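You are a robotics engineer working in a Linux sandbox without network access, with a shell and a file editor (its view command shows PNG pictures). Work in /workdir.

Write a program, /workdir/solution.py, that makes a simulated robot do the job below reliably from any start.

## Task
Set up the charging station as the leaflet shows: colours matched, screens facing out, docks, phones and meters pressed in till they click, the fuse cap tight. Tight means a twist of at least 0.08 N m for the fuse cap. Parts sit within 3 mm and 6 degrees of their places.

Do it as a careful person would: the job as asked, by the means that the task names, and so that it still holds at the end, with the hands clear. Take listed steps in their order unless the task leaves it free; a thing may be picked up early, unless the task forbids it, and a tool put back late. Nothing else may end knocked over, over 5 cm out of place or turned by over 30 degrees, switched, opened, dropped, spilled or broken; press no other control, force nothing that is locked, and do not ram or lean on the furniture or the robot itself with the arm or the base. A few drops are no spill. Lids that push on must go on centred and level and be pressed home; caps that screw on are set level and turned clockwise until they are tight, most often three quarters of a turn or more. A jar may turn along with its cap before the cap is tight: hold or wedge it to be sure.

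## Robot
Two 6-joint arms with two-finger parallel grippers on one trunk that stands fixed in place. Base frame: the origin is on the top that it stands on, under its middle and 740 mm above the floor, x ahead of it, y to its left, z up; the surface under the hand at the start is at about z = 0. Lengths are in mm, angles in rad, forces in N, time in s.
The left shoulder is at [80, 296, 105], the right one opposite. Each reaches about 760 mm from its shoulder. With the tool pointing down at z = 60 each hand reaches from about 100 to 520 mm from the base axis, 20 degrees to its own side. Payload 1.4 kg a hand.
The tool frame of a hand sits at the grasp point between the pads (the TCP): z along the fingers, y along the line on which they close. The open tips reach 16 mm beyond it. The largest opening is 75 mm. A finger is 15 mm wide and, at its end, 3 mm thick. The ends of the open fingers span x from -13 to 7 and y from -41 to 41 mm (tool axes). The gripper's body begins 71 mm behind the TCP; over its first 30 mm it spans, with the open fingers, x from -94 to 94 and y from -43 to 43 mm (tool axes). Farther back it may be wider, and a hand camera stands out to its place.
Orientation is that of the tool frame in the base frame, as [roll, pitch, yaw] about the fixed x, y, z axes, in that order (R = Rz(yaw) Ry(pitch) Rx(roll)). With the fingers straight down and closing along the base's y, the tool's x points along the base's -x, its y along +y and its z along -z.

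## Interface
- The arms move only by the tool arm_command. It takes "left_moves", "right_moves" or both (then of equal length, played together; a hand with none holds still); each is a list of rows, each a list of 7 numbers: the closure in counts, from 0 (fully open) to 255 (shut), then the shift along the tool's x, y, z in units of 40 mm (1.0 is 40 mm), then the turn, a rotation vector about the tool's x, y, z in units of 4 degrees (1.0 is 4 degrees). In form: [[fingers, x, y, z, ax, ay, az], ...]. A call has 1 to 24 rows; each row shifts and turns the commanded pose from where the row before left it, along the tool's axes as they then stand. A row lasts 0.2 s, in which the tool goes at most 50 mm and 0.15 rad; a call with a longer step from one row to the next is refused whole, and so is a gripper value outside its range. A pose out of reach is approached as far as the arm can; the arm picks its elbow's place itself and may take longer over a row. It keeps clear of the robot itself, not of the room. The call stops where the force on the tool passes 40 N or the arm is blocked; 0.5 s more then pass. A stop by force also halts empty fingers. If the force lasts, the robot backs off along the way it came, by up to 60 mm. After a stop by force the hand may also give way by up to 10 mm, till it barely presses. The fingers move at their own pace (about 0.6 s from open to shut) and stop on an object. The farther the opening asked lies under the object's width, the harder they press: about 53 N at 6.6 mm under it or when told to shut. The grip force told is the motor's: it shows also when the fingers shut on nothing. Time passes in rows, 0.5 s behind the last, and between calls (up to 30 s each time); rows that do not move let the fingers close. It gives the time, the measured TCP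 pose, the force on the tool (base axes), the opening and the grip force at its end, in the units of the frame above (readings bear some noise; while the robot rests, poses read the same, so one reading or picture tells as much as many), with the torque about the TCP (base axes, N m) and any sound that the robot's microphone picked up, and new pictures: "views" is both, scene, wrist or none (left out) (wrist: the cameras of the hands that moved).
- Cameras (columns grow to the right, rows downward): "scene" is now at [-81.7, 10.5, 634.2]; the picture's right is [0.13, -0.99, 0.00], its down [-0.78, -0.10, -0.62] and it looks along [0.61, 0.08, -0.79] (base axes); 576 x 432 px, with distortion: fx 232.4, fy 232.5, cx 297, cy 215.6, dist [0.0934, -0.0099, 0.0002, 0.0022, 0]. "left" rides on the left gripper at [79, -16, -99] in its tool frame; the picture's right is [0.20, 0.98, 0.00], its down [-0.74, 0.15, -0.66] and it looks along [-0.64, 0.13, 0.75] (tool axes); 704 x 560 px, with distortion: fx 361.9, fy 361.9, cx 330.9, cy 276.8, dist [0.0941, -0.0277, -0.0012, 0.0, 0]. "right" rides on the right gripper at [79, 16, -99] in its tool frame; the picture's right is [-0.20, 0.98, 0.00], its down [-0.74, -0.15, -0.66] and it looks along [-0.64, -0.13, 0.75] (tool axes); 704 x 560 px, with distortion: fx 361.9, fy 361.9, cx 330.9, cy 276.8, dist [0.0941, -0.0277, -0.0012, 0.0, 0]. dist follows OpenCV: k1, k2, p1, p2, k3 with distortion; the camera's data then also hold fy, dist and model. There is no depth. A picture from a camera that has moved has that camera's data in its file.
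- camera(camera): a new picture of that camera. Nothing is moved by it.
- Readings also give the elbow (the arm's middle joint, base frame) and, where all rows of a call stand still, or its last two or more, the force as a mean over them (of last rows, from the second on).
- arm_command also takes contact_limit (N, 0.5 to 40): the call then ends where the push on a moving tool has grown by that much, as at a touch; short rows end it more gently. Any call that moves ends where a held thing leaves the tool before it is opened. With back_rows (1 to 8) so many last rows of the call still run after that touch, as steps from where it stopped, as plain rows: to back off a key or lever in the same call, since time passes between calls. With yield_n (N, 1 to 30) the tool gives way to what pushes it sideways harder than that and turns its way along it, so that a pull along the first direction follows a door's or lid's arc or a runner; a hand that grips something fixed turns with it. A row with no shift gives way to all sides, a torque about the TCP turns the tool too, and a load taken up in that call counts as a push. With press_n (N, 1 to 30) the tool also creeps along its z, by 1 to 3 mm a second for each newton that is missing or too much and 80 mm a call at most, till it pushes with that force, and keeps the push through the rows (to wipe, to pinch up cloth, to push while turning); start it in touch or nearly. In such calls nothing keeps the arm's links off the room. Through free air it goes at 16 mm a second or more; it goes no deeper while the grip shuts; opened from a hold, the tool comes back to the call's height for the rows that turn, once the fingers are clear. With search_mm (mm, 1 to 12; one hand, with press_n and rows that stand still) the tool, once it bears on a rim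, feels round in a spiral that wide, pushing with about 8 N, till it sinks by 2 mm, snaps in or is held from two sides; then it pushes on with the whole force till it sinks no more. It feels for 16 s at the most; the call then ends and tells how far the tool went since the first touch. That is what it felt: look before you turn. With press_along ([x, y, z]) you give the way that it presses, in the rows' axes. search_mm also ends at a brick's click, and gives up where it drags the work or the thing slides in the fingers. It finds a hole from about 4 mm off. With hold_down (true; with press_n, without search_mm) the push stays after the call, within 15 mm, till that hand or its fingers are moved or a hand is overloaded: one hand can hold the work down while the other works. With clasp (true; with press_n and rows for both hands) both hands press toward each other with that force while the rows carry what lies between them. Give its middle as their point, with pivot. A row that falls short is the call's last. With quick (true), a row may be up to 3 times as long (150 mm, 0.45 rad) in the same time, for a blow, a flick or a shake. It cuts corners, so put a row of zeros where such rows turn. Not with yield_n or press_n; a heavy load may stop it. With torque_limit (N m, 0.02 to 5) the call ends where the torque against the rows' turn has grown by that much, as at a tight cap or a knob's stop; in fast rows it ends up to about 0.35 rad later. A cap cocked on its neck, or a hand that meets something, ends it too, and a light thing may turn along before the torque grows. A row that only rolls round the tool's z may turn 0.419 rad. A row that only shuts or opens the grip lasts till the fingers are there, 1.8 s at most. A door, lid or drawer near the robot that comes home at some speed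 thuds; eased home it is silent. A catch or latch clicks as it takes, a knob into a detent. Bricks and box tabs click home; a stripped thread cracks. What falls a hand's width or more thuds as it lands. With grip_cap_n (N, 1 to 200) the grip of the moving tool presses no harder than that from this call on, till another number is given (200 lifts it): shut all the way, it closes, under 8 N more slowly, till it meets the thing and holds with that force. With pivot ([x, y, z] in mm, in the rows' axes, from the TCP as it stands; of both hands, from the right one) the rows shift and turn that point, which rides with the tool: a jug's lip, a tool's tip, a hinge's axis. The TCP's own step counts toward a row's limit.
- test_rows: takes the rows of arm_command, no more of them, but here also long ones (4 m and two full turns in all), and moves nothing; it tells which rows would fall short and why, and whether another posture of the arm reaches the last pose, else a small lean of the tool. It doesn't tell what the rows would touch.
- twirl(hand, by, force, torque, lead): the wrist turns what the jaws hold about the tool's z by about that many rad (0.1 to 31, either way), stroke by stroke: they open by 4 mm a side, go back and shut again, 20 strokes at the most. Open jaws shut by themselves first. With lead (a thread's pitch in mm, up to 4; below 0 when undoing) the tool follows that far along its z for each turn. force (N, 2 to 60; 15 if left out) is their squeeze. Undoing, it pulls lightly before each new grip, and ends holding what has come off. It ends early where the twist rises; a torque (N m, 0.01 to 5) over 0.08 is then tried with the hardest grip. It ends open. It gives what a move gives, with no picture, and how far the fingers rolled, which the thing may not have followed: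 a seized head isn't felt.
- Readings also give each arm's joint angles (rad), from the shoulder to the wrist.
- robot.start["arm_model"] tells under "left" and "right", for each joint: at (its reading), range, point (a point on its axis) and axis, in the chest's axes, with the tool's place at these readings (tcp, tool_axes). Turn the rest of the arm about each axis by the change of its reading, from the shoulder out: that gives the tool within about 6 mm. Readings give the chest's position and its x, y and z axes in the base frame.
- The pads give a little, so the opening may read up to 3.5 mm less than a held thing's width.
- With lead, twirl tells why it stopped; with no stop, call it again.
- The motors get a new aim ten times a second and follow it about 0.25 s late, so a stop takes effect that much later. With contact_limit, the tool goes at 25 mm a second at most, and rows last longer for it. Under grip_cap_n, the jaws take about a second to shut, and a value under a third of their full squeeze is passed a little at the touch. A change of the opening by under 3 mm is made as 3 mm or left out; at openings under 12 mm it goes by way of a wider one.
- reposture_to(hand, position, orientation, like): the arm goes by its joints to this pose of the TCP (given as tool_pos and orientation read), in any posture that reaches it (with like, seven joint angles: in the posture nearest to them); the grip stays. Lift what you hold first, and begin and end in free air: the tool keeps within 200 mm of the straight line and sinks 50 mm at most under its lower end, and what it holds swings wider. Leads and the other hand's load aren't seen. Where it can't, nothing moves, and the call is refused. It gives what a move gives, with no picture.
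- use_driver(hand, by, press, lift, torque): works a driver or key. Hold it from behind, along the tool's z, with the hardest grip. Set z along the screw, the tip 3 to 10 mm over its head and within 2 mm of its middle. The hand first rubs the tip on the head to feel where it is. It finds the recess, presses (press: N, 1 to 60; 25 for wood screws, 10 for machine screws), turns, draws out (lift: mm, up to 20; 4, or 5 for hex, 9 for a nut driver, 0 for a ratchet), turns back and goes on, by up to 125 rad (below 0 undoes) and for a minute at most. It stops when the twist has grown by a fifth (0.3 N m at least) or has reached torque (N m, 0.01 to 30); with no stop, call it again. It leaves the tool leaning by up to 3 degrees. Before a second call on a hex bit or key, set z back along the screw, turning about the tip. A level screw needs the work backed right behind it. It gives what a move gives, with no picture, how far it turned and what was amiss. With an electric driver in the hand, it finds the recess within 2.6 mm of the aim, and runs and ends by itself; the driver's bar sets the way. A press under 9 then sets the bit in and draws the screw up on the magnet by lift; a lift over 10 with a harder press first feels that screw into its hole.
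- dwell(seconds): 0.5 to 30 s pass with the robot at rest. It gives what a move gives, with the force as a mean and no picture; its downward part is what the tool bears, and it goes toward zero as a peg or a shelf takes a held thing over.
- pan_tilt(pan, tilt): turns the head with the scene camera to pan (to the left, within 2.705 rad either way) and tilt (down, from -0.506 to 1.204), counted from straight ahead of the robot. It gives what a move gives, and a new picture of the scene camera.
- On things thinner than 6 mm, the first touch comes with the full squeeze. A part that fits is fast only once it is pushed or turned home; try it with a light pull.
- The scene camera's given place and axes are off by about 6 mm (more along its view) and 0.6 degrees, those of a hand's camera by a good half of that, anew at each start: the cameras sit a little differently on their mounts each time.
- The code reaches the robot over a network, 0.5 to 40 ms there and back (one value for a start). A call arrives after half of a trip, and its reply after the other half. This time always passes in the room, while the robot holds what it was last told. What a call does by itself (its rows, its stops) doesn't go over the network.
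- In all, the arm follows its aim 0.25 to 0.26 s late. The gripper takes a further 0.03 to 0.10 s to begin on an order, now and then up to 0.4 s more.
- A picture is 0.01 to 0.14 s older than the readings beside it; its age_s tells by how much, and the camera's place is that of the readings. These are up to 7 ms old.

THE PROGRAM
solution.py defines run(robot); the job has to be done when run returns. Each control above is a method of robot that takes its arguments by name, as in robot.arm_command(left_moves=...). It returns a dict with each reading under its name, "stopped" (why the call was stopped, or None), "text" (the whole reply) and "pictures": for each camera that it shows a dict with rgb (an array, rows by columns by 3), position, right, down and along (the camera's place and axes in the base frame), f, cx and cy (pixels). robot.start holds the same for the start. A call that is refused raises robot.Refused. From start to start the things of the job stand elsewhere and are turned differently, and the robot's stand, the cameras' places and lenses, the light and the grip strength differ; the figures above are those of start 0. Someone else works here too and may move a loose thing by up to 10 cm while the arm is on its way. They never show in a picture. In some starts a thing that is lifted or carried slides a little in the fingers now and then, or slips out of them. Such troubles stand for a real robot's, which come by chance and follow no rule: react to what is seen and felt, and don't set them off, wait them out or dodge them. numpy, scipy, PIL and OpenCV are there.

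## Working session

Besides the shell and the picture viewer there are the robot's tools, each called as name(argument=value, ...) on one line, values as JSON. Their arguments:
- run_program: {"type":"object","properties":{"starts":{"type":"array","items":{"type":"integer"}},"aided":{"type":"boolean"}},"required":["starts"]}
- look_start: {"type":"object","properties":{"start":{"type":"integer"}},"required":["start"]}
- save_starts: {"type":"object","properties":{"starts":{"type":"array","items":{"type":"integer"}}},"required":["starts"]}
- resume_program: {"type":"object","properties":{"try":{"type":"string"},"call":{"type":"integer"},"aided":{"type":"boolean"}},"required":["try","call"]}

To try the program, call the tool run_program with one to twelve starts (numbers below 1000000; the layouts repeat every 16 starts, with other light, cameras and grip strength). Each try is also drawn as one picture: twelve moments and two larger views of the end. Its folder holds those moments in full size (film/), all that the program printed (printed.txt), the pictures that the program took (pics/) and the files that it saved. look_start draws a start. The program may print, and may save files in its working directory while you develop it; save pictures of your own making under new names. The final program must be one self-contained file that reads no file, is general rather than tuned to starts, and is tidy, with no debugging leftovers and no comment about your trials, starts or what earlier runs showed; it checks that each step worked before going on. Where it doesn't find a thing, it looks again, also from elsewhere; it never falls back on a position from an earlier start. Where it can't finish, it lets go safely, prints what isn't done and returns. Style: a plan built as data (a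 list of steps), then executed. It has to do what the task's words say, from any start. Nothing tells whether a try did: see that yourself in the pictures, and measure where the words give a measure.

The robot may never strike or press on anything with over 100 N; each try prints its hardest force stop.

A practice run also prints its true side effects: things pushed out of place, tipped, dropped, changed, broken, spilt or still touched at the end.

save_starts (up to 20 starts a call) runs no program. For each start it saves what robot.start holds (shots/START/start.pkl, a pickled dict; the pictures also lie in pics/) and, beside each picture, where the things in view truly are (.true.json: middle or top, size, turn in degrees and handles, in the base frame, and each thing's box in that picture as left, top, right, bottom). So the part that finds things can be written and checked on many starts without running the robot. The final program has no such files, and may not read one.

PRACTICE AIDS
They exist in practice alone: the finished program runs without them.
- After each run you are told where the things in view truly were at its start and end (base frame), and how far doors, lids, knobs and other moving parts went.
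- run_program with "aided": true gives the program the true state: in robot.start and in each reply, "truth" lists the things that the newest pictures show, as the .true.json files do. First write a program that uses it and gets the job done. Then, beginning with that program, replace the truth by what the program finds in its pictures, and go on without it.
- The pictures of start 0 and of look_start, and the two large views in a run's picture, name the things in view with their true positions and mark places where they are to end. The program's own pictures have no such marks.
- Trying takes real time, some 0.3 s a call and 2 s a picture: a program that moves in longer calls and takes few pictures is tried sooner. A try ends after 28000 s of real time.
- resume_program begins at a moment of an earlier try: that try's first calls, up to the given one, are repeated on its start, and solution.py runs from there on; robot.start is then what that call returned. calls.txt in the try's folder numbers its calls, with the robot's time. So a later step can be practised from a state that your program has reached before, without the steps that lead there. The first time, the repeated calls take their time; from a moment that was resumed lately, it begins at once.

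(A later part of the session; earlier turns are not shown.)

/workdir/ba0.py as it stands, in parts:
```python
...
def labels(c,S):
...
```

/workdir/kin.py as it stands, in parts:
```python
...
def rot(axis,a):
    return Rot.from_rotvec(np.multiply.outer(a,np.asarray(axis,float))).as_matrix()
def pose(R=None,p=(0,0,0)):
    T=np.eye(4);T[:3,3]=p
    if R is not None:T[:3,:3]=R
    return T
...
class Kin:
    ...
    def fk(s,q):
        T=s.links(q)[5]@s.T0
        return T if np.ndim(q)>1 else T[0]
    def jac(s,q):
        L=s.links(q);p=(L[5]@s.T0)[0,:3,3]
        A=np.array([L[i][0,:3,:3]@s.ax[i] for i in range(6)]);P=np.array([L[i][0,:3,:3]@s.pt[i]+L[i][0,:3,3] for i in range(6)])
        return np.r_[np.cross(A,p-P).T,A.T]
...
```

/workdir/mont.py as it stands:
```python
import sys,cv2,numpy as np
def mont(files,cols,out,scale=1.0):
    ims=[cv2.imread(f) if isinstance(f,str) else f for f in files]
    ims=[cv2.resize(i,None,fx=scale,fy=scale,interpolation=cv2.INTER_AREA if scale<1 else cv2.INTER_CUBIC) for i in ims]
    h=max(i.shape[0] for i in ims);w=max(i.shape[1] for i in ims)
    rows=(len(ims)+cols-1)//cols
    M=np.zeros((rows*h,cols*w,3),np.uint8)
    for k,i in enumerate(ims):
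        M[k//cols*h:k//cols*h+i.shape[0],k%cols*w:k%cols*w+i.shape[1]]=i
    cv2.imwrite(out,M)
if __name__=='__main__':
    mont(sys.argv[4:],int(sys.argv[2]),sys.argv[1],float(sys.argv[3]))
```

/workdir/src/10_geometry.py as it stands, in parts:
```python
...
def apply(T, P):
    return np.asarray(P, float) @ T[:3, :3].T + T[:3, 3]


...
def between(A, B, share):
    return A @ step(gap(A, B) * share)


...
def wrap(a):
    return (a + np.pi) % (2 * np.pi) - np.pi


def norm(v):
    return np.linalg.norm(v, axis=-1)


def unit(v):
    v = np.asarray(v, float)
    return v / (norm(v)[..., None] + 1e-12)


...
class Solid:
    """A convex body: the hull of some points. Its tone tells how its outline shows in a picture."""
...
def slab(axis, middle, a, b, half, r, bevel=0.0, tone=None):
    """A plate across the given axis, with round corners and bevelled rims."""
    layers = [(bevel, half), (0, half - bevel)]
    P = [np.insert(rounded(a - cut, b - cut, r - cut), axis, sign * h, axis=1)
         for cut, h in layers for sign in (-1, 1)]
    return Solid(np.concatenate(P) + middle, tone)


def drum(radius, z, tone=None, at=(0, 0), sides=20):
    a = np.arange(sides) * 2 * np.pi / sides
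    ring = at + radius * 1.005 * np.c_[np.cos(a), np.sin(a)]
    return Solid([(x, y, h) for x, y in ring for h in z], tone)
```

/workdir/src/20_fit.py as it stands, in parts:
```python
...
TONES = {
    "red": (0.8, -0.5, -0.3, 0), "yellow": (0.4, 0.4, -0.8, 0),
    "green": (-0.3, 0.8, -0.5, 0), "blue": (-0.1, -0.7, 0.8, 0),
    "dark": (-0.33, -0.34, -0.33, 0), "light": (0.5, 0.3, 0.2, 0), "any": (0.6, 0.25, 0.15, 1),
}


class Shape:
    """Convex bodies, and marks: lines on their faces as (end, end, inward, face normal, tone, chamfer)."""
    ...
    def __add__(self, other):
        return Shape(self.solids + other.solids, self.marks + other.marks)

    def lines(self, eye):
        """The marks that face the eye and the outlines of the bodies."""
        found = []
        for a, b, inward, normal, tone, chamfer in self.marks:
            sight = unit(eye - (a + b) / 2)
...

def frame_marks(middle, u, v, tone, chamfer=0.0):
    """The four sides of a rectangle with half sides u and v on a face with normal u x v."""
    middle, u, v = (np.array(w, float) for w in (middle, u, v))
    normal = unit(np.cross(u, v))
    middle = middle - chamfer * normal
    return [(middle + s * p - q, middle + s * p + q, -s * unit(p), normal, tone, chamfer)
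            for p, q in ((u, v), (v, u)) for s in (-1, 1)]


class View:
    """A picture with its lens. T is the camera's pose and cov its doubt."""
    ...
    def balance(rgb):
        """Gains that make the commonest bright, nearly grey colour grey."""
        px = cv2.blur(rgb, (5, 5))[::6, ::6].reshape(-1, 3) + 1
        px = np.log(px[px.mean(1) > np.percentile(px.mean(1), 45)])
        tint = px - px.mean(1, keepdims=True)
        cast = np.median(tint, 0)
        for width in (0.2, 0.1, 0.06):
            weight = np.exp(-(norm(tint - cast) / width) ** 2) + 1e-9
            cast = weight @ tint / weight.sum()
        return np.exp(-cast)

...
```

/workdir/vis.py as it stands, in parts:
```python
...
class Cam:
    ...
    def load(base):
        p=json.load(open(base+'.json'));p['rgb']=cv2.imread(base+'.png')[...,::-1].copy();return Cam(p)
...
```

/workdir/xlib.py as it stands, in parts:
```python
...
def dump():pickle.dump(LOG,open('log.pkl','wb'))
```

```bash
cd /workdir && python - <<'E'
s=open('src/20_fit.py').read()
s=s.replace('''"any": (0.6, 0.25, 0.15, 1),
}
''','''"any": (0.6, 0.25, 0.15, 1),
}
COLOURS = ("red", "yellow", "green", "blue")
TONES.update({"not " + colour: tuple(-v for v in TONES[colour]) for colour in COLOURS})
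''')
s=s.replace('''        return Shape(self.solids + other.solids, self.marks + other.marks)
''','''        return Shape(self.solids + other.solids, self.marks + other.marks)

    def moved(self, by):
        return Shape([Solid(solid.points + by, solid.tone) for solid in self.solids],
                     [(a + by, b + by, *rest) for a, b, *rest in self.marks])
''')
s=s.replace('''def frame_marks(middle, u, v, tone, chamfer=0.0):
    """The four sides of a rectangle with half sides u and v on a face with normal u x v."""''','''def frame_marks(middle, u, v, tone, chamfer=0.0, corner=0.0):
    """The four sides of a rectangle with half sides u and v on a face with normal u x v."""''')
s=s.replace('''    return [(middle + s * p - q, middle + s * p + q, -s * unit(p), normal, tone, chamfer)
            for p, q in ((u, v), (v, u)) for s in (-1, 1)]''','''    return [(middle + s * p - q, middle + s * p + q, -s * unit(p), normal, tone, chamfer)
            for p, q in ((u, v - corner * unit(v)), (v, u - corner * unit(u))) for s in (-1, 1)]''')
s=s.replace('''        cast = np.median(tint, 0)
        for width in (0.2, 0.1, 0.06):''','''        warmth = tint[:, 0] - tint[:, 2]
        cast = np.median(tint[warmth >= np.median(warmth)], 0)
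        for width in (0.15, 0.1, 0.06):''')
s=s.replace('"""Gains that make the commonest bright, nearly grey colour grey."""','"""Gains that make the commonest bright colour grey, leaving out the bluish half of the picture."""')
open('src/20_fit.py','w').write(s)
E
cat > src/30_models.py <<'E'

# ---------------------------------------------------------------- what the things look like

# A part's frame has its origin in the middle of its foot; set in place, x points away from the robot.
# The station's frame lies on its top, in the middle of the row of coloured labels.
MAT, STATION_TOP = 2.0, 36.4
BAYS = dict(zip(COLOURS, (117.0, 39.0, -39.0, -117.0)))
HOLDER = (31.0, -181.0)
HOLES = {"rest": (50.62, 2.25, 25.32, 0.95), "dock": (31.0, 14.22, 20.17, 0.95), "meter": (-25.0, 2.37, 6.13, 1.3)}


def hole_marks(kind, bay):
    x, deep, wide, chamfer = HOLES[kind]
    return frame_marks((x, BAYS[bay], 0), deep * X, wide * Y, "dark", chamfer)


LABELS = Shape([], [m for bay, y in BAYS.items() for m in frame_marks((0, y, 0), 7 * X, 27 * Y, bay)])
HOUSING = Shape([slab(2, (19.2, -18.1, -17.2), 62.3, 180, 17.2, 6.2, 0.4, "any")],
                frame_marks((-43.07, -18.1, -17.4), 10.8 * Z, 165 * Y, "dark"))
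FUSE_HOLDER = Shape([drum(9.85, (0, 4), "dark", HOLDER), drum(5.85, (4, 9.5), "dark", HOLDER)])


def dock_shape(colour):
    return Shape([box(14, 20, (0, 20.1), colour, 0.95), box((-14, -3.2), 20, (18, 26.2), colour, 0.95),
                  slab(2, (10, 0, 23.3), 1.25, 4, 3.2, 1, 0, "not " + colour)])


def phone_shape(colour):
    return Shape([slab(0, (0, 0, 62), 29, 62, 5, 8.4, 1, colour)],
                 frame_marks((-5, 0, 62), 58 * Z, 25.75 * Y, "not " + colour, corner=6)
                 + frame_marks((-5, 0, 85.6), 8.2 * Z, 15.3 * Y, "light"))


REST = Shape([slab(0, (0, 0, 42.5), 25, 42.5, 2, 6.5, 0.5, "any")])
METER = Shape([slab(0, (0, 0, 37), 12, 25, 6, 2.1, 1.3, "any"), box(2.25, 6, (0, 13))],
              frame_marks((-6, 0, 36.7), 19 * Z, 9.65 * Y, "dark")
              + frame_marks((-6, 0, 43.7), 9.2 * Z, 8.3 * Y, "light")
              + frame_marks((0, 0, 62), 2.36 * X, 6.19 * Y, "dark"))
FUSE = Shape([drum(3.1, (0, 32), "any", sides=12)])
CAP = Shape([Solid(np.r_[drum(10.95, (0, 18.7)).points, drum(9.6, (0, 20)).points], "dark")])

# Each rack: its half length, half width and height, and the feet of the things in it.
RACKS = {
    "phone": ((101, 40, 30), [(52 * k - 78, 0, 6) for k in range(4)]),
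    "rest": ((84.3, 34.5, 26), [(44 * k - 66, 0, 6) for k in range(4)]),
    "meter": ((22, 113, 20), [(0, 96 - 48 * k, 8) for k in range(4)] + [(0, -96, 6)]),
}


def rack_shape(kind):
    a, b, h = RACKS[kind][0]
    return Shape([slab(2, (0, 0, h / 2), a, b, h / 2, 5, 0.8, "dark")])


def finger_shape(opening):
    """Both fingers, from the tips to where they stop tapering, in the tool frame."""
    tip = [(6.2, 0, 13.6), (6.2, 2.7, 13.6), (-5.45, 0, 13.9), (-5.45, 2.7, 13.9)]
    knee = [(x, y, -10.2) for x in (5.35, -24.55) for y in (0, 7.4)]
    root = [(x, y, -48) for x in (5.8, -49) for y in (0, 22.4)]
    return Shape([Solid([(x, side * (y + opening / 2), z) for x, y, z in part], "dark")
                  for side in (-1, 1) for part in (tip + knee, knee + root)])


PALM = Shape([box((-94, 8), 90, (-105, -44))])
E
cat > src/40_chain.py <<'E'

# ---------------------------------------------------------------- kinematics

JOINTS = [0, 1, 3, 4, 5, 6]


class Chain:
    """The six joints of one arm. Every method takes a stack of joint angles or poses."""

    def __init__(self, start, side):
        model = start["arm_model"][side]
        axes, origin = np.array(start["chest axes"]), np.array(start["chest position"])
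        self.home, self.range = np.array(model["at"])[JOINTS], np.array(model["range"])[JOINTS]
        self.points = np.array(model["point"])[JOINTS] @ axes + origin
        self.axes = unit(np.array(model["axis"])[JOINTS] @ axes)
        self.tool = pose(np.array(model["tcp"]) @ axes + origin,
                         Rotation.from_matrix((np.array(model["tool_axes"]) @ axes).T).as_matrix())
        p, a = self.points, self.axes
        wrist = p[5] + a[5] * ((p[4] - p[5]) @ a[5])
        self.wrist, self.roll_axis = apply(inv(self.tool), wrist), a[5] @ self.tool[:3, :3]
        self.bearing = np.arctan2(-a[1, 0], a[1, 1])
        self.links = [self.in_plane(v, self.bearing) for v in np.diff([*p[:4], wrist], axis=0)]
        self.bend_axis = self.in_plane(a[4], self.bearing)
        self.handed = np.sign(np.cross(a[1], a[5]) @ a[4])

    @staticmethod
    def in_plane(v, bearing):
        return v[..., 0] * np.cos(bearing) + v[..., 1] * np.sin(bearing) - 1j * v[..., 2]

    def forward(self, q):
        """The tool's poses, and a point on each joint's axis with that axis."""
        q = np.atleast_2d(q)
        R, shift, points, axes = np.eye(3)[None], np.zeros((1, 3)), [], []
        for p, a, angle in zip(self.points, self.axes, (q - self.home).T):
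            at = R @ p + shift
            R = R @ rot(a, angle)
            shift = at - R @ p
            points.append(R @ p + shift)
            axes.append(R @ a)
        T = np.tile(np.eye(4), (len(q), 1, 1))
        T[:, :3, :3], T[:, :3, 3] = R, shift
        return T @ self.tool, np.stack(points, 1), np.stack(axes, 1)

    def jacobian(self, q, at=(0, 0, 0)):
        """Shift of a point of the tool and turn of the tool, in base axes, for each joint."""
        T, points, axes = self.forward(q)
        lever = (T[:, :3, :3] @ np.asarray(at, float) + T[:, :3, 3])[:, None] - points
        return np.concatenate([np.cross(axes, lever), axes], 2).transpose(0, 2, 1)

    def own_weight(self, q):
        """Torque of the arm's weight about each joint, in N m."""
        T, p, axes = self.forward(q)
        on_tool = [T[:, :3, :3] @ v + T[:, :3, 3] for v in (self.wrist, self.wrist * (1, 1, 0.55))]
        masses = zip((1.3, 1.0, 0.45, 0.4, 0.7), [(p[:, 1] + p[:, 2]) / 2, (p[:, 2] + p[:, 3]) / 2, p[:, 4], *on_tool])
        return sum((np.cross(centre[:, None] - p, -9.81e-3 * kg * Z) * axes).sum(2) * (np.arange(6) <= k + 1)
                   for k, (kg, centre) in enumerate(masses))

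    def inverse(self, T):
        """Joint angles, elbow up, and by how much they stay within their ranges (below 0: out of reach)."""
        T = np.reshape(T, (-1, 4, 4))
        R, a = T[:, :3, :3], self.axes
        shoulder, upper, fore, hand = self.links
        wrist = T[:, :3, 3] + R @ self.wrist - self.points[0]
        bearing = np.arctan2(wrist[:, 1], wrist[:, 0])
        across = np.stack([-np.sin(bearing), np.cos(bearing), 0 * bearing], 1)
        pitch = np.angle(self.in_plane(self.handed * np.cross(across, R @ self.roll_axis), bearing) / self.bend_axis)
        span = self.in_plane(wrist, bearing) - hand * np.exp(1j * pitch) - shoulder
        cosine = (abs(span) ** 2 - abs(upper) ** 2 - abs(fore) ** 2) / (2 * abs(upper * fore))
        elbow = np.arccos(np.clip(cosine, -1, 1)) - np.angle(fore / upper)
        lift = np.angle(span / (upper + fore * np.exp(1j * elbow)))
        swing = bearing - self.bearing
        rest = (rot(Z, swing) @ rot(a[1], pitch)).transpose(0, 2, 1) @ R @ self.tool[:3, :3].T
        v = rest @ a[5]
        bend = np.arctan2(v @ np.cross(a[4], a[5]), v @ a[5])
        v = rot(a[4], -bend) @ rest @ a[4]
        roll = np.arctan2(v @ np.cross(a[5], a[4]), v @ a[4])
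        q = self.home + np.stack([swing * a[0, 2], lift, elbow, pitch - lift - elbow, bend, roll], 1)
        q = self.range.mean(1) + wrap(q - self.range.mean(1))
        return q, np.where(abs(cosine) < 1, self.margin(q), np.minimum(self.margin(q), 1 - abs(cosine)))

    def margin(self, q):
        return np.minimum(q - self.range[:, 0], self.range[:, 1] - q).min(-1)


def tool_axes(yaw, tilt):
    """Fingers down, heading along yaw and tipped forward by tilt (both in degrees)."""
    return rot(Z, np.radians(yaw)) @ rot(Y, -np.radians(tilt)) @ DOWN
E
cat > src/45_arm.py <<'E'

# ---------------------------------------------------------------- moving an arm

STIFFNESS = np.array([78, 78, 78, 10, 10, 10.0])
STICTION = np.array([5, 21, 14, 15, 12, 12]) / 2000
SAG = np.array([0, 1, 5, 10, 5, 5]) / 1000
BACKLASH = np.array([3.3, 0.8, 0.4, 1.1, 2.4, 2.1]) / 1000
WIDEST = 75.0


class Arm:
    """One arm. q is what its motors read and aim what they were told; errors turn q into the true angles."""

    def __init__(self, robot, side):
        self.robot, self.side, self.chain = robot, side, Chain(robot.start, side)
        self.errors = np.array([np.zeros(6), SAG, BACKLASH])
        self.lags = np.array([-STICTION, STICTION])
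        self.slack, self.closure, self.sounds = np.zeros(6), 0.0, []
        self.held, self.in_hand = None, None
        self.read(robot.start)
        self.aim, self.adrift = self.q.copy(), False
        self.gains = View(robot.start["pictures"][side]).gains
        self.nominal_mount = inv(self.chain.forward(self.q)[0][0]) @ View(robot.start["pictures"][side]).T
        self.mount = self.nominal_mount

    def read(self, reply):
        self.reply = reply
        value = lambda name: np.array(reply[f"{self.side}_{name}"], float)
        q = value("joint angles")[JOINTS]
        told = pose(value("tool_pos"), Rotation.from_euler("xyz", value("orientation")).as_matrix())
        T, noise = self.chain.forward(q)[0][0], np.repeat([0.12, 0.0006], 3)
        J = self.chain.jacobian(q)[0] / noise[:, None]
        miss = (gap(T, told).reshape(2, 3) @ T[:3, :3].T).ravel() / noise
        self.q = q + np.linalg.solve(J.T @ J + np.eye(6) / 0.0006 ** 2, J.T @ miss)
        self.opening, self.force = float(value("finger_gap")), value("contact_force")

    def error_terms(self, q, slack):
        """What each kind of error (offset, sag, backlash) is multiplied with."""
        q = np.atleast_2d(q)
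        return np.stack([np.ones_like(q), self.chain.own_weight(q), -slack + 0 * q], 1)

    def true_angles(self, q, slack):
        return q + (self.error_terms(q, slack) * self.errors).sum(1)

    def motor_angles(self, true, slack=0.0):
        return true - (self.error_terms(true, slack) * self.errors).sum(1)

    @property
    def angles(self):
        return self.true_angles(self.q, self.slack)[0]

    @property
    def tool(self):
        return self.chain.forward(self.angles)[0][0]

    def solve(self, T):
        """True joint angles for tool poses, and how far their motors stay from the ends of their ranges."""
        true, margin = self.chain.inverse(T)
        return true, np.minimum(margin + 0.02, self.chain.margin(true - self.errors[0]))

    def send(self, aims, opening=None, look=False, **options):
        """Plays one row for each of the aims. Gives why the arm was stopped, if it was."""
        if opening is not None:
            self.closure = float(np.clip(255 * (1 - opening / WIDEST), 0, 255))
        aims = np.clip(aims, self.chain.range[:, 0] + 0.004, self.chain.range[:, 1] - 0.004)
        for first in range(0, len(aims), 24):
            part = aims[first:first + 24]
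            poses = self.chain.forward(np.r_[[self.aim], part])[0]
            rows = [[self.closure, *(gap(A, B) / np.repeat([40, np.radians(4)], 3)).tolist()]
                    for A, B in zip(poses, poses[1:])]
            views = "wrist" if look and first + 24 >= len(aims) else "none"
            before = self.q
            self.take(self.robot.arm_command(**{self.side + "_moves": rows}, views=views, **options))
            stopped = self.reply["stopped"] or ("out of reach" if "out of reach" in self.reply["text"] else None)
            for aim in part if not stopped else []:
                dragged = np.clip(before, aim - self.lags[1], aim - self.lags[0])
                self.slack, before = np.clip(self.slack + (dragged - before) / 0.003, -1, 1), dragged
            self.aim = self.q.copy() if stopped else part[-1]
            if stopped:
                self.adrift = True
                return stopped
        return None

    def take(self, reply):
        self.read(reply)
        self.sounds += [line for line in reply["text"].lower().splitlines() if line.startswith("sound")]

    def rows(self, path, pace=1.0):
        """Aims along a path of aims, at a share of full speed, starting and ending gently."""
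        path = np.asarray(path)
        pieces = np.maximum(np.ceil(abs(np.diff(path, axis=0)).max(1) / 0.03).astype(int), 1)
        path = np.concatenate([np.linspace(a, b, n, endpoint=False) for a, b, n in zip(path, path[1:], pieces)] + [path[-1:]])
        T = self.chain.forward(path)[0]
        turn = Rotation.from_matrix(T[:-1, :3, :3].transpose(0, 2, 1) @ T[1:, :3, :3]).magnitude()
        cost = np.max([norm(np.diff(T[:, :3, 3], axis=0)) / 45, turn / 0.135, abs(np.diff(path, axis=0)).max(1) / 0.2], 0)
        cost = np.r_[0, np.cumsum(cost + 1e-9)]
        for count in itertools.count(1):
            speeds = np.minimum(pace, np.minimum(0.4 * np.arange(1, count + 1), 0.12 * 2.2 ** np.arange(count)[::-1].clip(0, 9)))
            if speeds.sum() >= cost[-1]:
                marks = np.cumsum(speeds) / speeds.sum() * cost[-1]
                return np.stack([np.interp(marks, cost, column) for column in path.T], 1)

    def follow(self, path, pace=1.0, **options):
        """Moves through true joint angles, each motor leading by as much as friction holds it back."""
        path = self.rows(np.r_[[self.angles], np.reshape(path, (-1, 6))], 0.85 * pace)
        slack, trail, aims = self.slack, self.angles, []
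        for true, base in zip(path, self.motor_angles(path)):
            moves = abs(true - trail) > 0.0008
            slack, trail = np.where(moves, np.sign(true - trail), slack), np.where(moves, true, trail)
            aims.append((base + slack * self.errors[2], slack))
        started = abs(path - self.angles).cumsum(0) > 0.0008
        now = self.aim - self.q
        lags = np.array([np.minimum(self.lags[0], now), np.maximum(self.lags[1], now)])
        lags = np.clip(lags, -2.5 * STICTION - 0.005, 2.5 * STICTION + 0.005)
        aims = [np.where(going, motor + np.where(way > 0, lags[1], lags[0]), self.q + self.lags.mean(0))
                for (motor, way), going in zip(aims, started)]
        return self.play(aims, **options)

    def play(self, aims, rest=1, free=True, **options):
        """Sends aims, splitting steps that are too long, and learns each motor's friction from the outcome."""
        T = self.chain.forward(np.r_[[self.aim], aims])[0]
        steps = [gap(A, B) for A, B in zip(T, T[1:])]
        counts = [int(max(norm(d[:3]) / 48, norm(d[3:]) / 0.143)) + 1 for d in steps]
        aims = np.concatenate([np.linspace(a, b, n + 1)[1:] for a, b, n in zip([self.aim, *aims], aims, counts)])
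        before = self.q
        stopped = self.send(np.r_[aims, np.tile(aims[-1], (rest, 1))], **options)
        if free and not stopped:
            moved = (abs(self.q - before) > 0.002) & (abs(self.slack) == 1)
            for way in (0, 1):
                these = moved & ((self.slack > 0) == way)
                lag = np.clip((self.aim - self.q) * self.slack, -0.003, 2.5 * STICTION + 0.005) * self.slack
                self.lags[way, these] += 0.6 * (lag - self.lags[way])[these]
        return stopped

    def line(self, goal):
        """Joint angles along the straight way of the tool to a pose."""
        here = self.tool
        count = int(max(norm(gap(here, goal)[:3]) / 12, norm(gap(here, goal)[3:]) / 0.1)) + 1
        return self.solve([between(here, goal, (k + 1) / count) for k in range(count)])[0]
E
cat > solution.py <<'E'
import sys;sys.path.insert(0,'/workdir')
exec(open('/workdir/dev.py').read())
def run(robot):
    LOG=[dict(tag='start',rep=robot.start)]
    A={s:Arm(robot,s) for s in('left','right')}
    def go(a,p,yaw,tilt,tag,look=True):
        q,m=a.solve(pose(p,tool_axes(yaw,tilt)))
        if m[0]<.02:print('unreachable',a.side,p,yaw,tilt,m);return
        st=a.follow(q,look=look)
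        LOG.append(dict(tag=tag,side=a.side,rep=a.reply,q=a.q,aim=a.aim,slack=a.slack,want=q[0],got=a.angles,st=st))
        if st:print(st)
    for s,a in A.items():
        T=a.tool;a.follow(a.line(pose(T[:3,3]+(-10,0,75),tool_axes(0,25))))
        go(a,(230,340 if s=='left' else -340,270),0,45,'park')
    LOG.append(dict(tag='scene',rep=robot.camera(camera='scene')))
    LOG.append(dict(tag='scene',rep=robot.pan_tilt(pan=.12,tilt=1.0)))
    for s,ps in(('right',[((260,-130,230),30,25),((280,-80,180),-10,20),((220,-250,200),45,20),((300,-220,160),-30,15),((330,-50,150),40,25)]),('left',[((260,230,230),-20,25),((280,170,200),10,20),((220,330,200),-45,20),((280,330,200),30,25),((310,130,190),-40,25)])):
        a=A[s]
        for k,p in enumerate(ps):
            go(a,*p,'look')
        LOG.append(dict(tag='scene2',side=s,rep=robot.camera(camera='scene')))
        go(a,(230,340 if s=='left' else -340,270),0,45,'back',False)
    pickle.dump(LOG,open('log.pkl','wb'))
E
python - <<'E'
from dev import *
from kin import Kin
st=pickle.load(open('shots/0/start.pkl','rb'))
class R:start=st
a=Arm(R,'right');k=Kin(st,'right');q=a.q+np.random.randn(5,6)*.3
print(abs(a.chain.forward(q)[0]-k.fk(q)).max(),abs(a.chain.inverse(k.fk(q))[0]-q).max(),abs(a.chain.jacobian(q[0])[0]-k.jac(q[0])).max(),a.chain.own_weight(a.q),a.nominal_mount)
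for p in [((230,-340,270),0,45),((260,-130,230),30,25),((280,-80,180),-10,20),((220,-250,200),45,20),((300,-220,160),-30,15),((330,-50,150),40,25)]:print(a.solve(pose(p[0],tool_axes(*p[1:])))[1])
print(len(a.rows([a.q,a.q+.5])),len(a.rows([a.q,a.q+.01])))
for s in range(16):
    st=pickle.load(open(f'shots/{s}/start.pkl','rb'));print(s,st['left_tool_pos'],st['right_tool_pos'],*[View(st['pictures'][c]).gains for c in('scene','left','right')])
E
```

```text
1.8101786736224312e-10 0.00029281540374603843 3.5765879147220403e-10 [[ 0.    8.82  5.2   0.14  0.   -0.  ]] [[  -0.2    -0.74   -0.64   79.56]
 [   0.98   -0.15   -0.13   16.  ]
 [   0.     -0.66    0.75 -100.01]
 [   0.      0.      0.      1.  ]]
[0.23]
[0.22]
[0.18]
[0.1]
[0.23]
[0.56]
15 2
0 [388.4, 220.6, 150.0] [398.3, -294.6, 121.9] [1.01 1.01 0.98] [1.03 1.01 0.96] [1.02 1.   0.98]
1 [306.1, 294.5, 123.1] [397.9, -295.1, 122.1] [0.97 0.99 1.04] [0.86 1.01 1.15] [0.94 0.99 1.07]
2 [397.9, 294.7, 114.8] [398.6, -294.7, 122.2] [0.97 0.99 1.05] [0.98 0.99 1.03] [0.99 0.99 1.02]
3 [398.3, 294.0, 113.4] [397.9, -294.5, 121.3] [1.02 0.98 1.  ] [1.04 0.98 0.98] [1.01 0.98 1.02]
4 [398.0, 294.9, 150.4] [397.9, -295.3, 122.3] [1.   0.97 1.03] [0.99 0.98 1.03] [0.95 0.98 1.08]
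5 [396.9, 295.6, 114.3] [397.9, -295.0, 121.8] [0.96 0.99 1.05] [0.95 0.98 1.08] [0.94 0.97 1.1 ]
6 [308.4, 295.3, 134.2] [397.6, -294.6, 130.6] [0.87 1.02 1.13] [0.97 1.   1.04] [0.96 0.99 1.05]
7 [397.9, 294.2, 115.5] [397.9, -295.1, 122.9] [1.02 0.99 0.99] [1.   0.99 1.01] [0.97 0.98 1.05]
8 [398.1, 294.3, 126.1] [398.7, -295.4, 126.5] [0.94 0.97 1.1 ] [0.97 0.97 1.07] [0.92 0.97 1.13]
9 [387.6, 220.1, 123.3] [397.5, -294.6, 118.1] [0.96 0.99 1.05] [0.97 0.99 1.04] [0.97 0.98 1.04]
10 [397.2, 294.0, 132.4] [397.8, -294.3, 125.8] [1.02 0.99 0.99] [1.   0.99 1.01] [0.98 0.99 1.03]
11 [396.2, 294.1, 114.9] [398.5, -295.3, 121.8] [0.99 0.99 1.02] [1.01 0.98 1.01] [0.95 0.99 1.06]
12 [388.2, 219.5, 114.3] [397.9, -295.3, 121.7] [0.97 0.98 1.05] [0.95 1.   1.05] [0.93 0.98 1.09]
13 [408.5, 217.5, 135.4] [397.8, -295.4, 123.0] [1.02 0.99 0.99] [1.02 1.   0.98] [1.03 1.   0.97]
14 [186.4, 526.9, 116.0] [397.6, -294.5, 123.3] [1.04 1.   0.96] [1.01 1.   0.99] [1.02 1.   0.99]
15 [195.5, 523.5, 110.5] [397.7, -294.8, 122.4] [0.96 0.99 1.05] [0.95 0.99 1.06] [0.91 0.99 1.1 ]
```

run_program(starts=[0,1,2,3,4,5,6,7], aided=true)

```text
start 0: the program ran to its end; ended at 42 s after 19 calls; force stops 0; side effects: none; picture: runs/006_start0/film.png
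truly, at the start (base frame, mm): back rest middle [362.0, -293.0, 51.0], turned -93.0 degrees; back rest middle [406.0, -296.0, 51.0], turned -93.0 degrees; back rest middle [450.0, -298.0, 51.0], turned -93.0 degrees; back rest middle [493.0, -300.0, 51.0], turned -93.0 degrees; red dock middle [384.0, -199.0, 15.0], turned -26.0 degrees; red phone middle [417.0, 358.0, 70.0], turned -116.0 degrees; plug-in meter middle [265.0, 40.0, 41.0], turned -94.0 degrees; yellow dock middle [280.0, 263.0, 15.0], turned 63.0 degrees; yellow phone middle [511.0, 312.0, 70.0], turned -116.0 degrees; plug-in meter middle [261.0, -8.0, 41.0], turned -94.0 degrees; green dock middle [298.0, 149.0, 15.0], turned -87.0 degrees; green phone middle [371.0, 381.0, 70.0], turned -116.0 degrees; plug-in meter middle [258.0, -56.0, 41.0], turned -94.0 degrees; blue dock middle [200.0, 181.0, 14.0], turned 139.0 degrees; blue phone middle [464.0, 335.0, 70.0], turned -116.0 degrees; plug-in meter middle [254.0, -104.0, 41.0], turned -94.0 degrees
truly, at the end (base frame, mm): back rest middle [362.0, -293.0, 51.0], turned -93.0 degrees; back rest middle [406.0, -296.0, 51.0], turned -93.0 degrees; back rest middle [450.0, -298.0, 51.0], turned -93.0 degrees; back rest middle [493.0, -300.0, 51.0], turned -93.0 degrees; fuse middle [251.0, -152.0, 24.0], turned -94.0 degrees; red dock middle [384.0, -199.0, 15.0], turned -26.0 degrees; red phone middle [417.0, 358.0, 70.0], turned -116.0 degrees; plug-in meter middle [265.0, 40.0, 41.0], turned -94.0 degrees; yellow dock middle [280.0, 263.0, 15.0], turned 63.0 degrees; yellow phone middle [511.0, 312.0, 70.0], turned -116.0 degrees; plug-in meter middle [261.0, -8.0, 41.0], turned -94.0 degrees; green dock middle [298.0, 149.0, 15.0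], turned -87.0 degrees; green phone middle [371.0, 381.0, 70.0], turned -116.0 degrees; plug-in meter middle [258.0, -56.0, 41.0], turned -94.0 degrees; blue dock middle [200.0, 181.0, 14.0], turned 139.0 degrees; blue phone middle [464.0, 335.0, 70.0], turned -116.0 degrees
unreachable left (220, 330, 200) -45 20 [-0.02]

start 1: the program ran to its end; ended at 42 s after 19 calls; force stops 0; side effects: none; picture: runs/006_start1/film.png
truly, at the start (base frame, mm): back rest middle [374.0, -277.0, 51.0], turned -103.0 degrees; back rest middle [417.0, -286.0, 51.0], turned -103.0 degrees; back rest middle [460.0, -296.0, 51.0], turned -103.0 degrees; back rest middle [503.0, -306.0, 51.0], turned -103.0 degrees; red dock middle [316.0, 146.0, 15.0], turned -64.0 degrees; red phone middle [418.0, 257.0, 70.0], turned -93.0 degrees; plug-in meter middle [290.0, -149.0, 41.0], turned -86.0 degrees; yellow dock middle [382.0, 362.0, 15.0], turned -93.0 degrees; yellow phone middle [522.0, 252.0, 70.0], turned -93.0 degrees; plug-in meter middle [293.0, -197.0, 41.0], turned -86.0 degrees; green dock middle [128.0, 36.0, 13.0], turned -55.0 degrees; green phone middle [366.0, 260.0, 70.0], turned -93.0 degrees; plug-in meter middle [296.0, -245.0, 41.0], turned -86.0 degrees; blue dock middle [210.0, 80.0, 15.0], turned -118.0 degrees; blue phone middle [470.0, 255.0, 70.0], turned -93.0 degrees; plug-in meter middle [299.0, -293.0, 41.0], turned -86.0 degrees
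truly, at the end (base frame, mm): back rest middle [374.0, -277.0, 51.0], turned -103.0 degrees; back rest middle [417.0, -286.0, 51.0], turned -103.0 degrees; back rest middle [460.0, -296.0, 51.0], turned -103.0 degrees; back rest middle [503.0, -306.0, 51.0], turned -103.0 degrees; red dock middle [316.0, 146.0, 15.0], turned -64.0 degrees; red phone middle [418.0, 257.0, 70.0], turned -93.0 degrees; plug-in meter middle [290.0, -149.0, 41.0], turned -86.0 degrees; yellow dock middle [382.0, 362.0, 15.0], turned -93.0 degrees; yellow phone middle [522.0, 252.0, 70.0], turned -93.0 degrees; plug-in meter middle [293.0, -197.0, 41.0], turned -86.0 degrees; green dock middle [128.0, 36.0, 13.0], turned -55.0 degrees; green phone middle [366.0, 260.0, 70.0], turned -93.0 degrees; plug-in meter middle [296.0, -245.0, 41.0], turned -86.0 degrees; blue dock middle [210.0, 80.0, 15.0], turned -118.0 degrees; blue phone middle [470.0, 255.0, 70.0], turned -93.0 degrees; plug-in meter middle [299.0, -293.0, 41.0], turned -86.0 degrees
unreachable left (220, 330, 200) -45 20 [-0.02]

start 2: the program ran to its end; ended at 42 s after 19 calls; force stops 0; side effects: none; picture: runs/006_start2/film.png
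truly, at the start (base frame, mm): back rest middle [341.0, -222.0, 51.0], turned -105.0 degrees; back rest middle [384.0, -233.0, 51.0], turned -105.0 degrees; back rest middle [426.0, -244.0, 51.0], turned -105.0 degrees; back rest middle [469.0, -255.0, 51.0], turned -105.0 degrees; fuse middle [211.0, -220.0, 24.0], turned -77.0 degrees; red dock middle [275.0, -136.0, 15.0], turned -139.0 degrees; red phone middle [432.0, 392.0, 70.0], turned -78.0 degrees; plug-in meter middle [167.0, -33.0, 41.0], turned -77.0 degrees; yellow dock middle [317.0, 302.0, 15.0], turned -75.0 degrees; yellow phone middle [533.0, 414.0, 70.0], turned -78.0 degrees; plug-in meter middle [178.0, -80.0, 41.0], turned -77.0 degrees; green dock middle [159.0, 158.0, 15.0], turned -7.0 degrees; green phone middle [381.0, 381.0, 70.0], turned -78.0 degrees; plug-in meter middle [189.0, -126.0, 41.0], turned -77.0 degrees; blue dock middle [99.0, 143.0, 13.0], turned 158.0 degrees; blue phone middle [482.0, 403.0, 70.0], turned -78.0 degrees
truly, at the end (base frame, mm): back rest middle [341.0, -222.0, 51.0], turned -105.0 degrees; back rest middle [384.0, -233.0, 51.0], turned -105.0 degrees; back rest middle [426.0, -244.0, 51.0], turned -105.0 degrees; back rest middle [469.0, -255.0, 51.0], turned -105.0 degrees; fuse middle [211.0, -220.0, 24.0], turned -77.0 degrees; red dock middle [275.0, -136.0, 15.0], turned -139.0 degrees; red phone middle [432.0, 392.0, 70.0], turned -78.0 degrees; plug-in meter middle [167.0, -33.0, 41.0], turned -77.0 degrees; yellow dock middle [317.0, 302.0, 15.0], turned -75.0 degrees; yellow phone middle [533.0, 414.0, 70.0], turned -78.0 degrees; plug-in meter middle [178.0, -80.0, 41.0], turned -77.0 degrees; green dock middle [159.0, 158.0, 15.0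], turned -7.0 degrees; green phone middle [381.0, 381.0, 70.0], turned -78.0 degrees; plug-in meter middle [189.0, -126.0, 41.0], turned -77.0 degrees; blue dock middle [99.0, 143.0, 13.0], turned 158.0 degrees; blue phone middle [482.0, 403.0, 70.0], turned -78.0 degrees
unreachable left (220, 330, 200) -45 20 [-0.02]

start 3: the program ran to its end; ended at 42 s after 19 calls; force stops 0; side effects: none; picture: runs/006_start3/film.png
truly, at the start (base frame, mm): back rest middle [375.0, -260.0, 51.0], turned -91.0 degrees; back rest middle [419.0, -261.0, 51.0], turned -91.0 degrees; back rest middle [463.0, -262.0, 51.0], turned -91.0 degrees; back rest middle [507.0, -262.0, 51.0], turned -91.0 degrees; fuse middle [313.0, -188.0, 24.0], turned -81.0 degrees; red dock middle [200.0, 158.0, 14.0], turned -149.0 degrees; red phone middle [322.0, 382.0, 70.0], turned -73.0 degrees; plug-in meter middle [282.0, 2.0, 41.0], turned -81.0 degrees; yellow dock middle [212.0, 5.0, 15.0], turned 89.0 degrees; yellow phone middle [422.0, 414.0, 70.0], turned -73.0 degrees; plug-in meter middle [290.0, -45.0, 41.0], turned -81.0 degrees; green dock middle [511.0, 110.0, 15.0], turned 2.0 degrees; green phone middle [273.0, 367.0, 70.0], turned -73.0 degrees; plug-in meter middle [298.0, -93.0, 41.0], turned -81.0 degrees; blue dock middle [296.0, 140.0, 15.0], turned 0.0 degrees; blue phone middle [372.0, 398.0, 70.0], turned -73.0 degrees
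truly, at the end (base frame, mm): back rest middle [375.0, -260.0, 51.0], turned -91.0 degrees; back rest middle [419.0, -261.0, 51.0], turned -91.0 degrees; back rest middle [463.0, -262.0, 51.0], turned -91.0 degrees; back rest middle [507.0, -262.0, 51.0], turned -91.0 degrees; red dock middle [200.0, 158.0, 14.0], turned -149.0 degrees; red phone middle [322.0, 382.0, 70.0], turned -73.0 degrees; plug-in meter middle [282.0, 2.0, 41.0], turned -81.0 degrees; yellow dock middle [212.0, 5.0, 15.0], turned 89.0 degrees; yellow phone middle [422.0, 414.0, 70.0], turned -73.0 degrees; plug-in meter middle [290.0, -45.0, 41.0], turned -81.0 degrees; green dock middle [511.0, 110.0, 15.0], turned 2.0 degrees; green phone middle [273.0, 367.0, 70.0], turned -73.0 degrees; plug-in meter middle [298.0, -93.0, 41.0], turned -81.0 degrees; blue dock middle [296.0, 140.0, 15.0], turned 0.0 degrees; blue phone middle [372.0, 398.0, 70.0], turned -73.0 degrees; plug-in meter middle [306.0, -140.0, 41.0], turned -81.0 degrees
unreachable left (220, 330, 200) -45 20 [-0.02]

start 4: the program ran to its end; ended at 42 s after 19 calls; force stops 0; side effects: none; picture: runs/006_start4/film.png
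truly, at the start (base frame, mm): back rest middle [422.0, -168.0, 51.0], turned -119.0 degrees; back rest middle [461.0, -189.0, 51.0], turned -119.0 degrees; back rest middle [499.0, -211.0, 51.0], turned -119.0 degrees; back rest middle [538.0, -232.0, 51.0], turned -119.0 degrees; red dock middle [248.0, 97.0, 15.0], turned 163.0 degrees; red phone middle [382.0, 363.0, 70.0], turned -83.0 degrees; plug-in meter middle [277.0, -7.0, 41.0], turned -88.0 degrees; yellow dock middle [618.0, 392.0, 13.0], turned -37.0 degrees; yellow phone middle [485.0, 377.0, 70.0], turned -83.0 degrees; plug-in meter middle [278.0, -55.0, 41.0], turned -88.0 degrees; green phone middle [331.0, 357.0, 70.0], turned -83.0 degrees; plug-in meter middle [280.0, -103.0, 41.0], turned -88.0 degrees; blue dock middle [346.0, -21.0, 15.0], turned 77.0 degrees; blue phone middle [434.0, 370.0, 70.0], turned -83.0 degrees; plug-in meter middle [282.0, -151.0, 41.0], turned -88.0 degrees; fuse cap middle [157.0, -201.0, 10.0], turned 108.0 degrees
truly, at the end (base frame, mm): back rest middle [422.0, -168.0, 51.0], turned -119.0 degrees; back rest middle [461.0, -189.0, 51.0], turned -119.0 degrees; back rest middle [499.0, -211.0, 51.0], turned -119.0 degrees; back rest middle [538.0, -232.0, 51.0], turned -119.0 degrees; fuse middle [283.0, -199.0, 24.0], turned -88.0 degrees; red dock middle [248.0, 97.0, 15.0], turned 163.0 degrees; red phone middle [382.0, 363.0, 70.0], turned -83.0 degrees; plug-in meter middle [277.0, -7.0, 41.0], turned -88.0 degrees; yellow dock middle [618.0, 392.0, 13.0], turned -37.0 degrees; yellow phone middle [485.0, 377.0, 70.0], turned -83.0 degrees; plug-in meter middle [278.0, -55.0, 41.0], turned -88.0 degrees; green dock middle [154.0, 361.0, 13.0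], turned 103.0 degrees; green phone middle [331.0, 357.0, 70.0], turned -83.0 degrees; plug-in meter middle [280.0, -103.0, 41.0], turned -88.0 degrees; blue dock middle [346.0, -21.0, 15.0], turned 77.0 degrees; blue phone middle [434.0, 370.0, 70.0], turned -83.0 degrees
unreachable left (220, 330, 200) -45 20 [-0.02]

start 5: the program ran to its end; ended at 42 s after 19 calls; force stops 0; side effects: none; picture: runs/006_start5/film.png
truly, at the start (base frame, mm): back rest middle [419.0, -289.0, 51.0], turned -88.0 degrees; back rest middle [463.0, -288.0, 51.0], turned -88.0 degrees; back rest middle [507.0, -286.0, 51.0], turned -88.0 degrees; back rest middle [551.0, -285.0, 51.0], turned -88.0 degrees; red dock middle [157.0, 0.0, 13.0], turned 86.0 degrees; red phone middle [432.0, 302.0, 70.0], turned -92.0 degrees; plug-in meter middle [319.0, -106.0, 41.0], turned -112.0 degrees; yellow dock middle [121.0, 197.0, 13.0], turned 54.0 degrees; yellow phone middle [535.0, 299.0, 70.0], turned -92.0 degrees; plug-in meter middle [301.0, -150.0, 41.0], turned -112.0 degrees; green dock middle [312.0, 180.0, 15.0], turned -134.0 degrees; green phone middle [379.0, 303.0, 70.0], turned -92.0 degrees; plug-in meter middle [282.0, -195.0, 41.0], turned -112.0 degrees; blue dock middle [243.0, 160.0, 15.0], turned -82.0 degrees; blue phone middle [483.0, 300.0, 70.0], turned -92.0 degrees; plug-in meter middle [264.0, -239.0, 41.0], turned -112.0 degrees
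truly, at the end (base frame, mm): back rest middle [419.0, -289.0, 51.0], turned -88.0 degrees; back rest middle [463.0, -288.0, 51.0], turned -88.0 degrees; back rest middle [507.0, -286.0, 51.0], turned -88.0 degrees; back rest middle [551.0, -285.0, 51.0], turned -88.0 degrees; red dock middle [157.0, 0.0, 13.0], turned 86.0 degrees; red phone middle [432.0, 302.0, 70.0], turned -92.0 degrees; plug-in meter middle [319.0, -106.0, 41.0], turned -112.0 degrees; yellow dock middle [121.0, 197.0, 13.0], turned 54.0 degrees; yellow phone middle [535.0, 299.0, 70.0], turned -92.0 degrees; plug-in meter middle [301.0, -150.0, 41.0], turned -112.0 degrees; green dock middle [312.0, 180.0, 15.0], turned -134.0 degrees; green phone middle [379.0, 303.0, 70.0], turned -92.0 degrees; plug-in meter middle [282.0, -195.0, 41.0], turned -112.0 degrees; blue dock middle [243.0, 160.0, 15.0], turned -82.0 degrees; blue phone middle [483.0, 300.0, 70.0], turned -92.0 degrees; plug-in meter middle [264.0, -239.0, 41.0], turned -112.0 degrees
unreachable left (220, 330, 200) -45 20 [-0.02]

start 6: the program ran to its end; ended at 42 s after 19 calls; force stops 0; side effects: none; picture: runs/006_start6/film.png
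truly, at the start (base frame, mm): back rest middle [361.0, -229.0, 51.0], turned -76.0 degrees; back rest middle [403.0, -218.0, 51.0], turned -76.0 degrees; back rest middle [446.0, -208.0, 51.0], turned -76.0 degrees; back rest middle [489.0, -198.0, 51.0], turned -76.0 degrees; fuse middle [243.0, -192.0, 24.0], turned -95.0 degrees; red dock middle [158.0, 90.0, 13.0], turned -114.0 degrees; red phone middle [337.0, 341.0, 70.0], turned -74.0 degrees; plug-in meter middle [261.0, 0.0, 41.0], turned -95.0 degrees; yellow dock middle [302.0, 131.0, 15.0], turned 38.0 degrees; yellow phone middle [438.0, 370.0, 70.0], turned -73.0 degrees; plug-in meter middle [257.0, -48.0, 41.0], turned -95.0 degrees; green dock middle [236.0, 166.0, 15.0], turned 109.0 degrees; green phone middle [288.0, 324.0, 70.0], turned -74.0 degrees; plug-in meter middle [252.0, -96.0, 41.0], turned -95.0 degrees; blue dock middle [204.0, 244.0, 15.0], turned 126.0 degrees; blue phone middle [388.0, 356.0, 70.0], turned -74.0 degrees
truly, at the end (base frame, mm): back rest middle [361.0, -229.0, 51.0], turned -76.0 degrees; back rest middle [403.0, -218.0, 51.0], turned -76.0 degrees; back rest middle [446.0, -208.0, 51.0], turned -76.0 degrees; back rest middle [489.0, -198.0, 51.0], turned -76.0 degrees; red dock middle [158.0, 90.0, 13.0], turned -114.0 degrees; red phone middle [337.0, 341.0, 70.0], turned -74.0 degrees; plug-in meter middle [261.0, 0.0, 41.0], turned -95.0 degrees; yellow dock middle [302.0, 131.0, 15.0], turned 38.0 degrees; yellow phone middle [438.0, 370.0, 70.0], turned -73.0 degrees; plug-in meter middle [257.0, -48.0, 41.0], turned -95.0 degrees; green dock middle [236.0, 166.0, 15.0], turned 109.0 degrees; green phone middle [288.0, 324.0, 70.0], turned -74.0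 degrees; plug-in meter middle [252.0, -96.0, 41.0], turned -95.0 degrees; blue dock middle [204.0, 244.0, 15.0], turned 126.0 degrees; blue phone middle [388.0, 356.0, 70.0], turned -74.0 degrees; plug-in meter middle [248.0, -144.0, 41.0], turned -95.0 degrees
unreachable left (220, 330, 200) -45 20 [-0.02]

start 7: the program ran to its end; ended at 42 s after 19 calls; force stops 0; side effects: none; picture: runs/006_start7/film.png
truly, at the start (base frame, mm): back rest middle [374.0, -179.0, 51.0], turned -60.0 degrees; back rest middle [413.0, -158.0, 51.0], turned -60.0 degrees; back rest middle [451.0, -136.0, 51.0], turned -60.0 degrees; back rest middle [489.0, -114.0, 51.0], turned -60.0 degrees; red dock middle [345.0, 387.0, 15.0], turned -166.0 degrees; red phone middle [415.0, 499.0, 70.0], turned -86.0 degrees; plug-in meter middle [223.0, 112.0, 41.0], turned -77.0 degrees; yellow dock middle [269.0, 304.0, 15.0], turned -172.0 degrees; yellow phone middle [518.0, 507.0, 70.0], turned -86.0 degrees; plug-in meter middle [234.0, 66.0, 41.0], turned -77.0 degrees; green dock middle [300.0, 191.0, 15.0], turned 137.0 degrees; green phone middle [363.0, 495.0, 70.0], turned -86.0 degrees; plug-in meter middle [245.0, 19.0, 41.0], turned -77.0 degrees; blue dock middle [327.0, 74.0, 15.0], turned 93.0 degrees; blue phone middle [466.0, 503.0, 70.0], turned -86.0 degrees; plug-in meter middle [257.0, -28.0, 41.0], turned -77.0 degrees
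truly, at the end (base frame, mm): back rest middle [374.0, -179.0, 51.0], turned -60.0 degrees; back rest middle [413.0, -158.0, 51.0], turned -60.0 degrees; back rest middle [451.0, -136.0, 51.0], turned -60.0 degrees; back rest middle [489.0, -114.0, 51.0], turned -60.0 degrees; red dock middle [345.0, 387.0, 15.0], turned -166.0 degrees; red phone middle [415.0, 499.0, 70.0], turned -86.0 degrees; plug-in meter middle [223.0, 112.0, 41.0], turned -77.0 degrees; yellow dock middle [269.0, 304.0, 15.0], turned -172.0 degrees; yellow phone middle [518.0, 507.0, 70.0], turned -86.0 degrees; plug-in meter middle [234.0, 66.0, 41.0], turned -77.0 degrees; green dock middle [300.0, 191.0, 15.0], turned 137.0 degrees; green phone middle [363.0, 495.0, 70.0], turned -86.0 degrees; plug-in meter middle [245.0, 19.0, 41.0], turned -77.0 degrees; blue dock middle [327.0, 74.0, 15.0], turned 93.0 degrees; blue phone middle [466.0, 503.0, 70.0], turned -86.0 degrees; plug-in meter middle [257.0, -28.0, 41.0], turned -77.0 degrees
unreachable left (220, 330, 200) -45 20 [-0.02]
```

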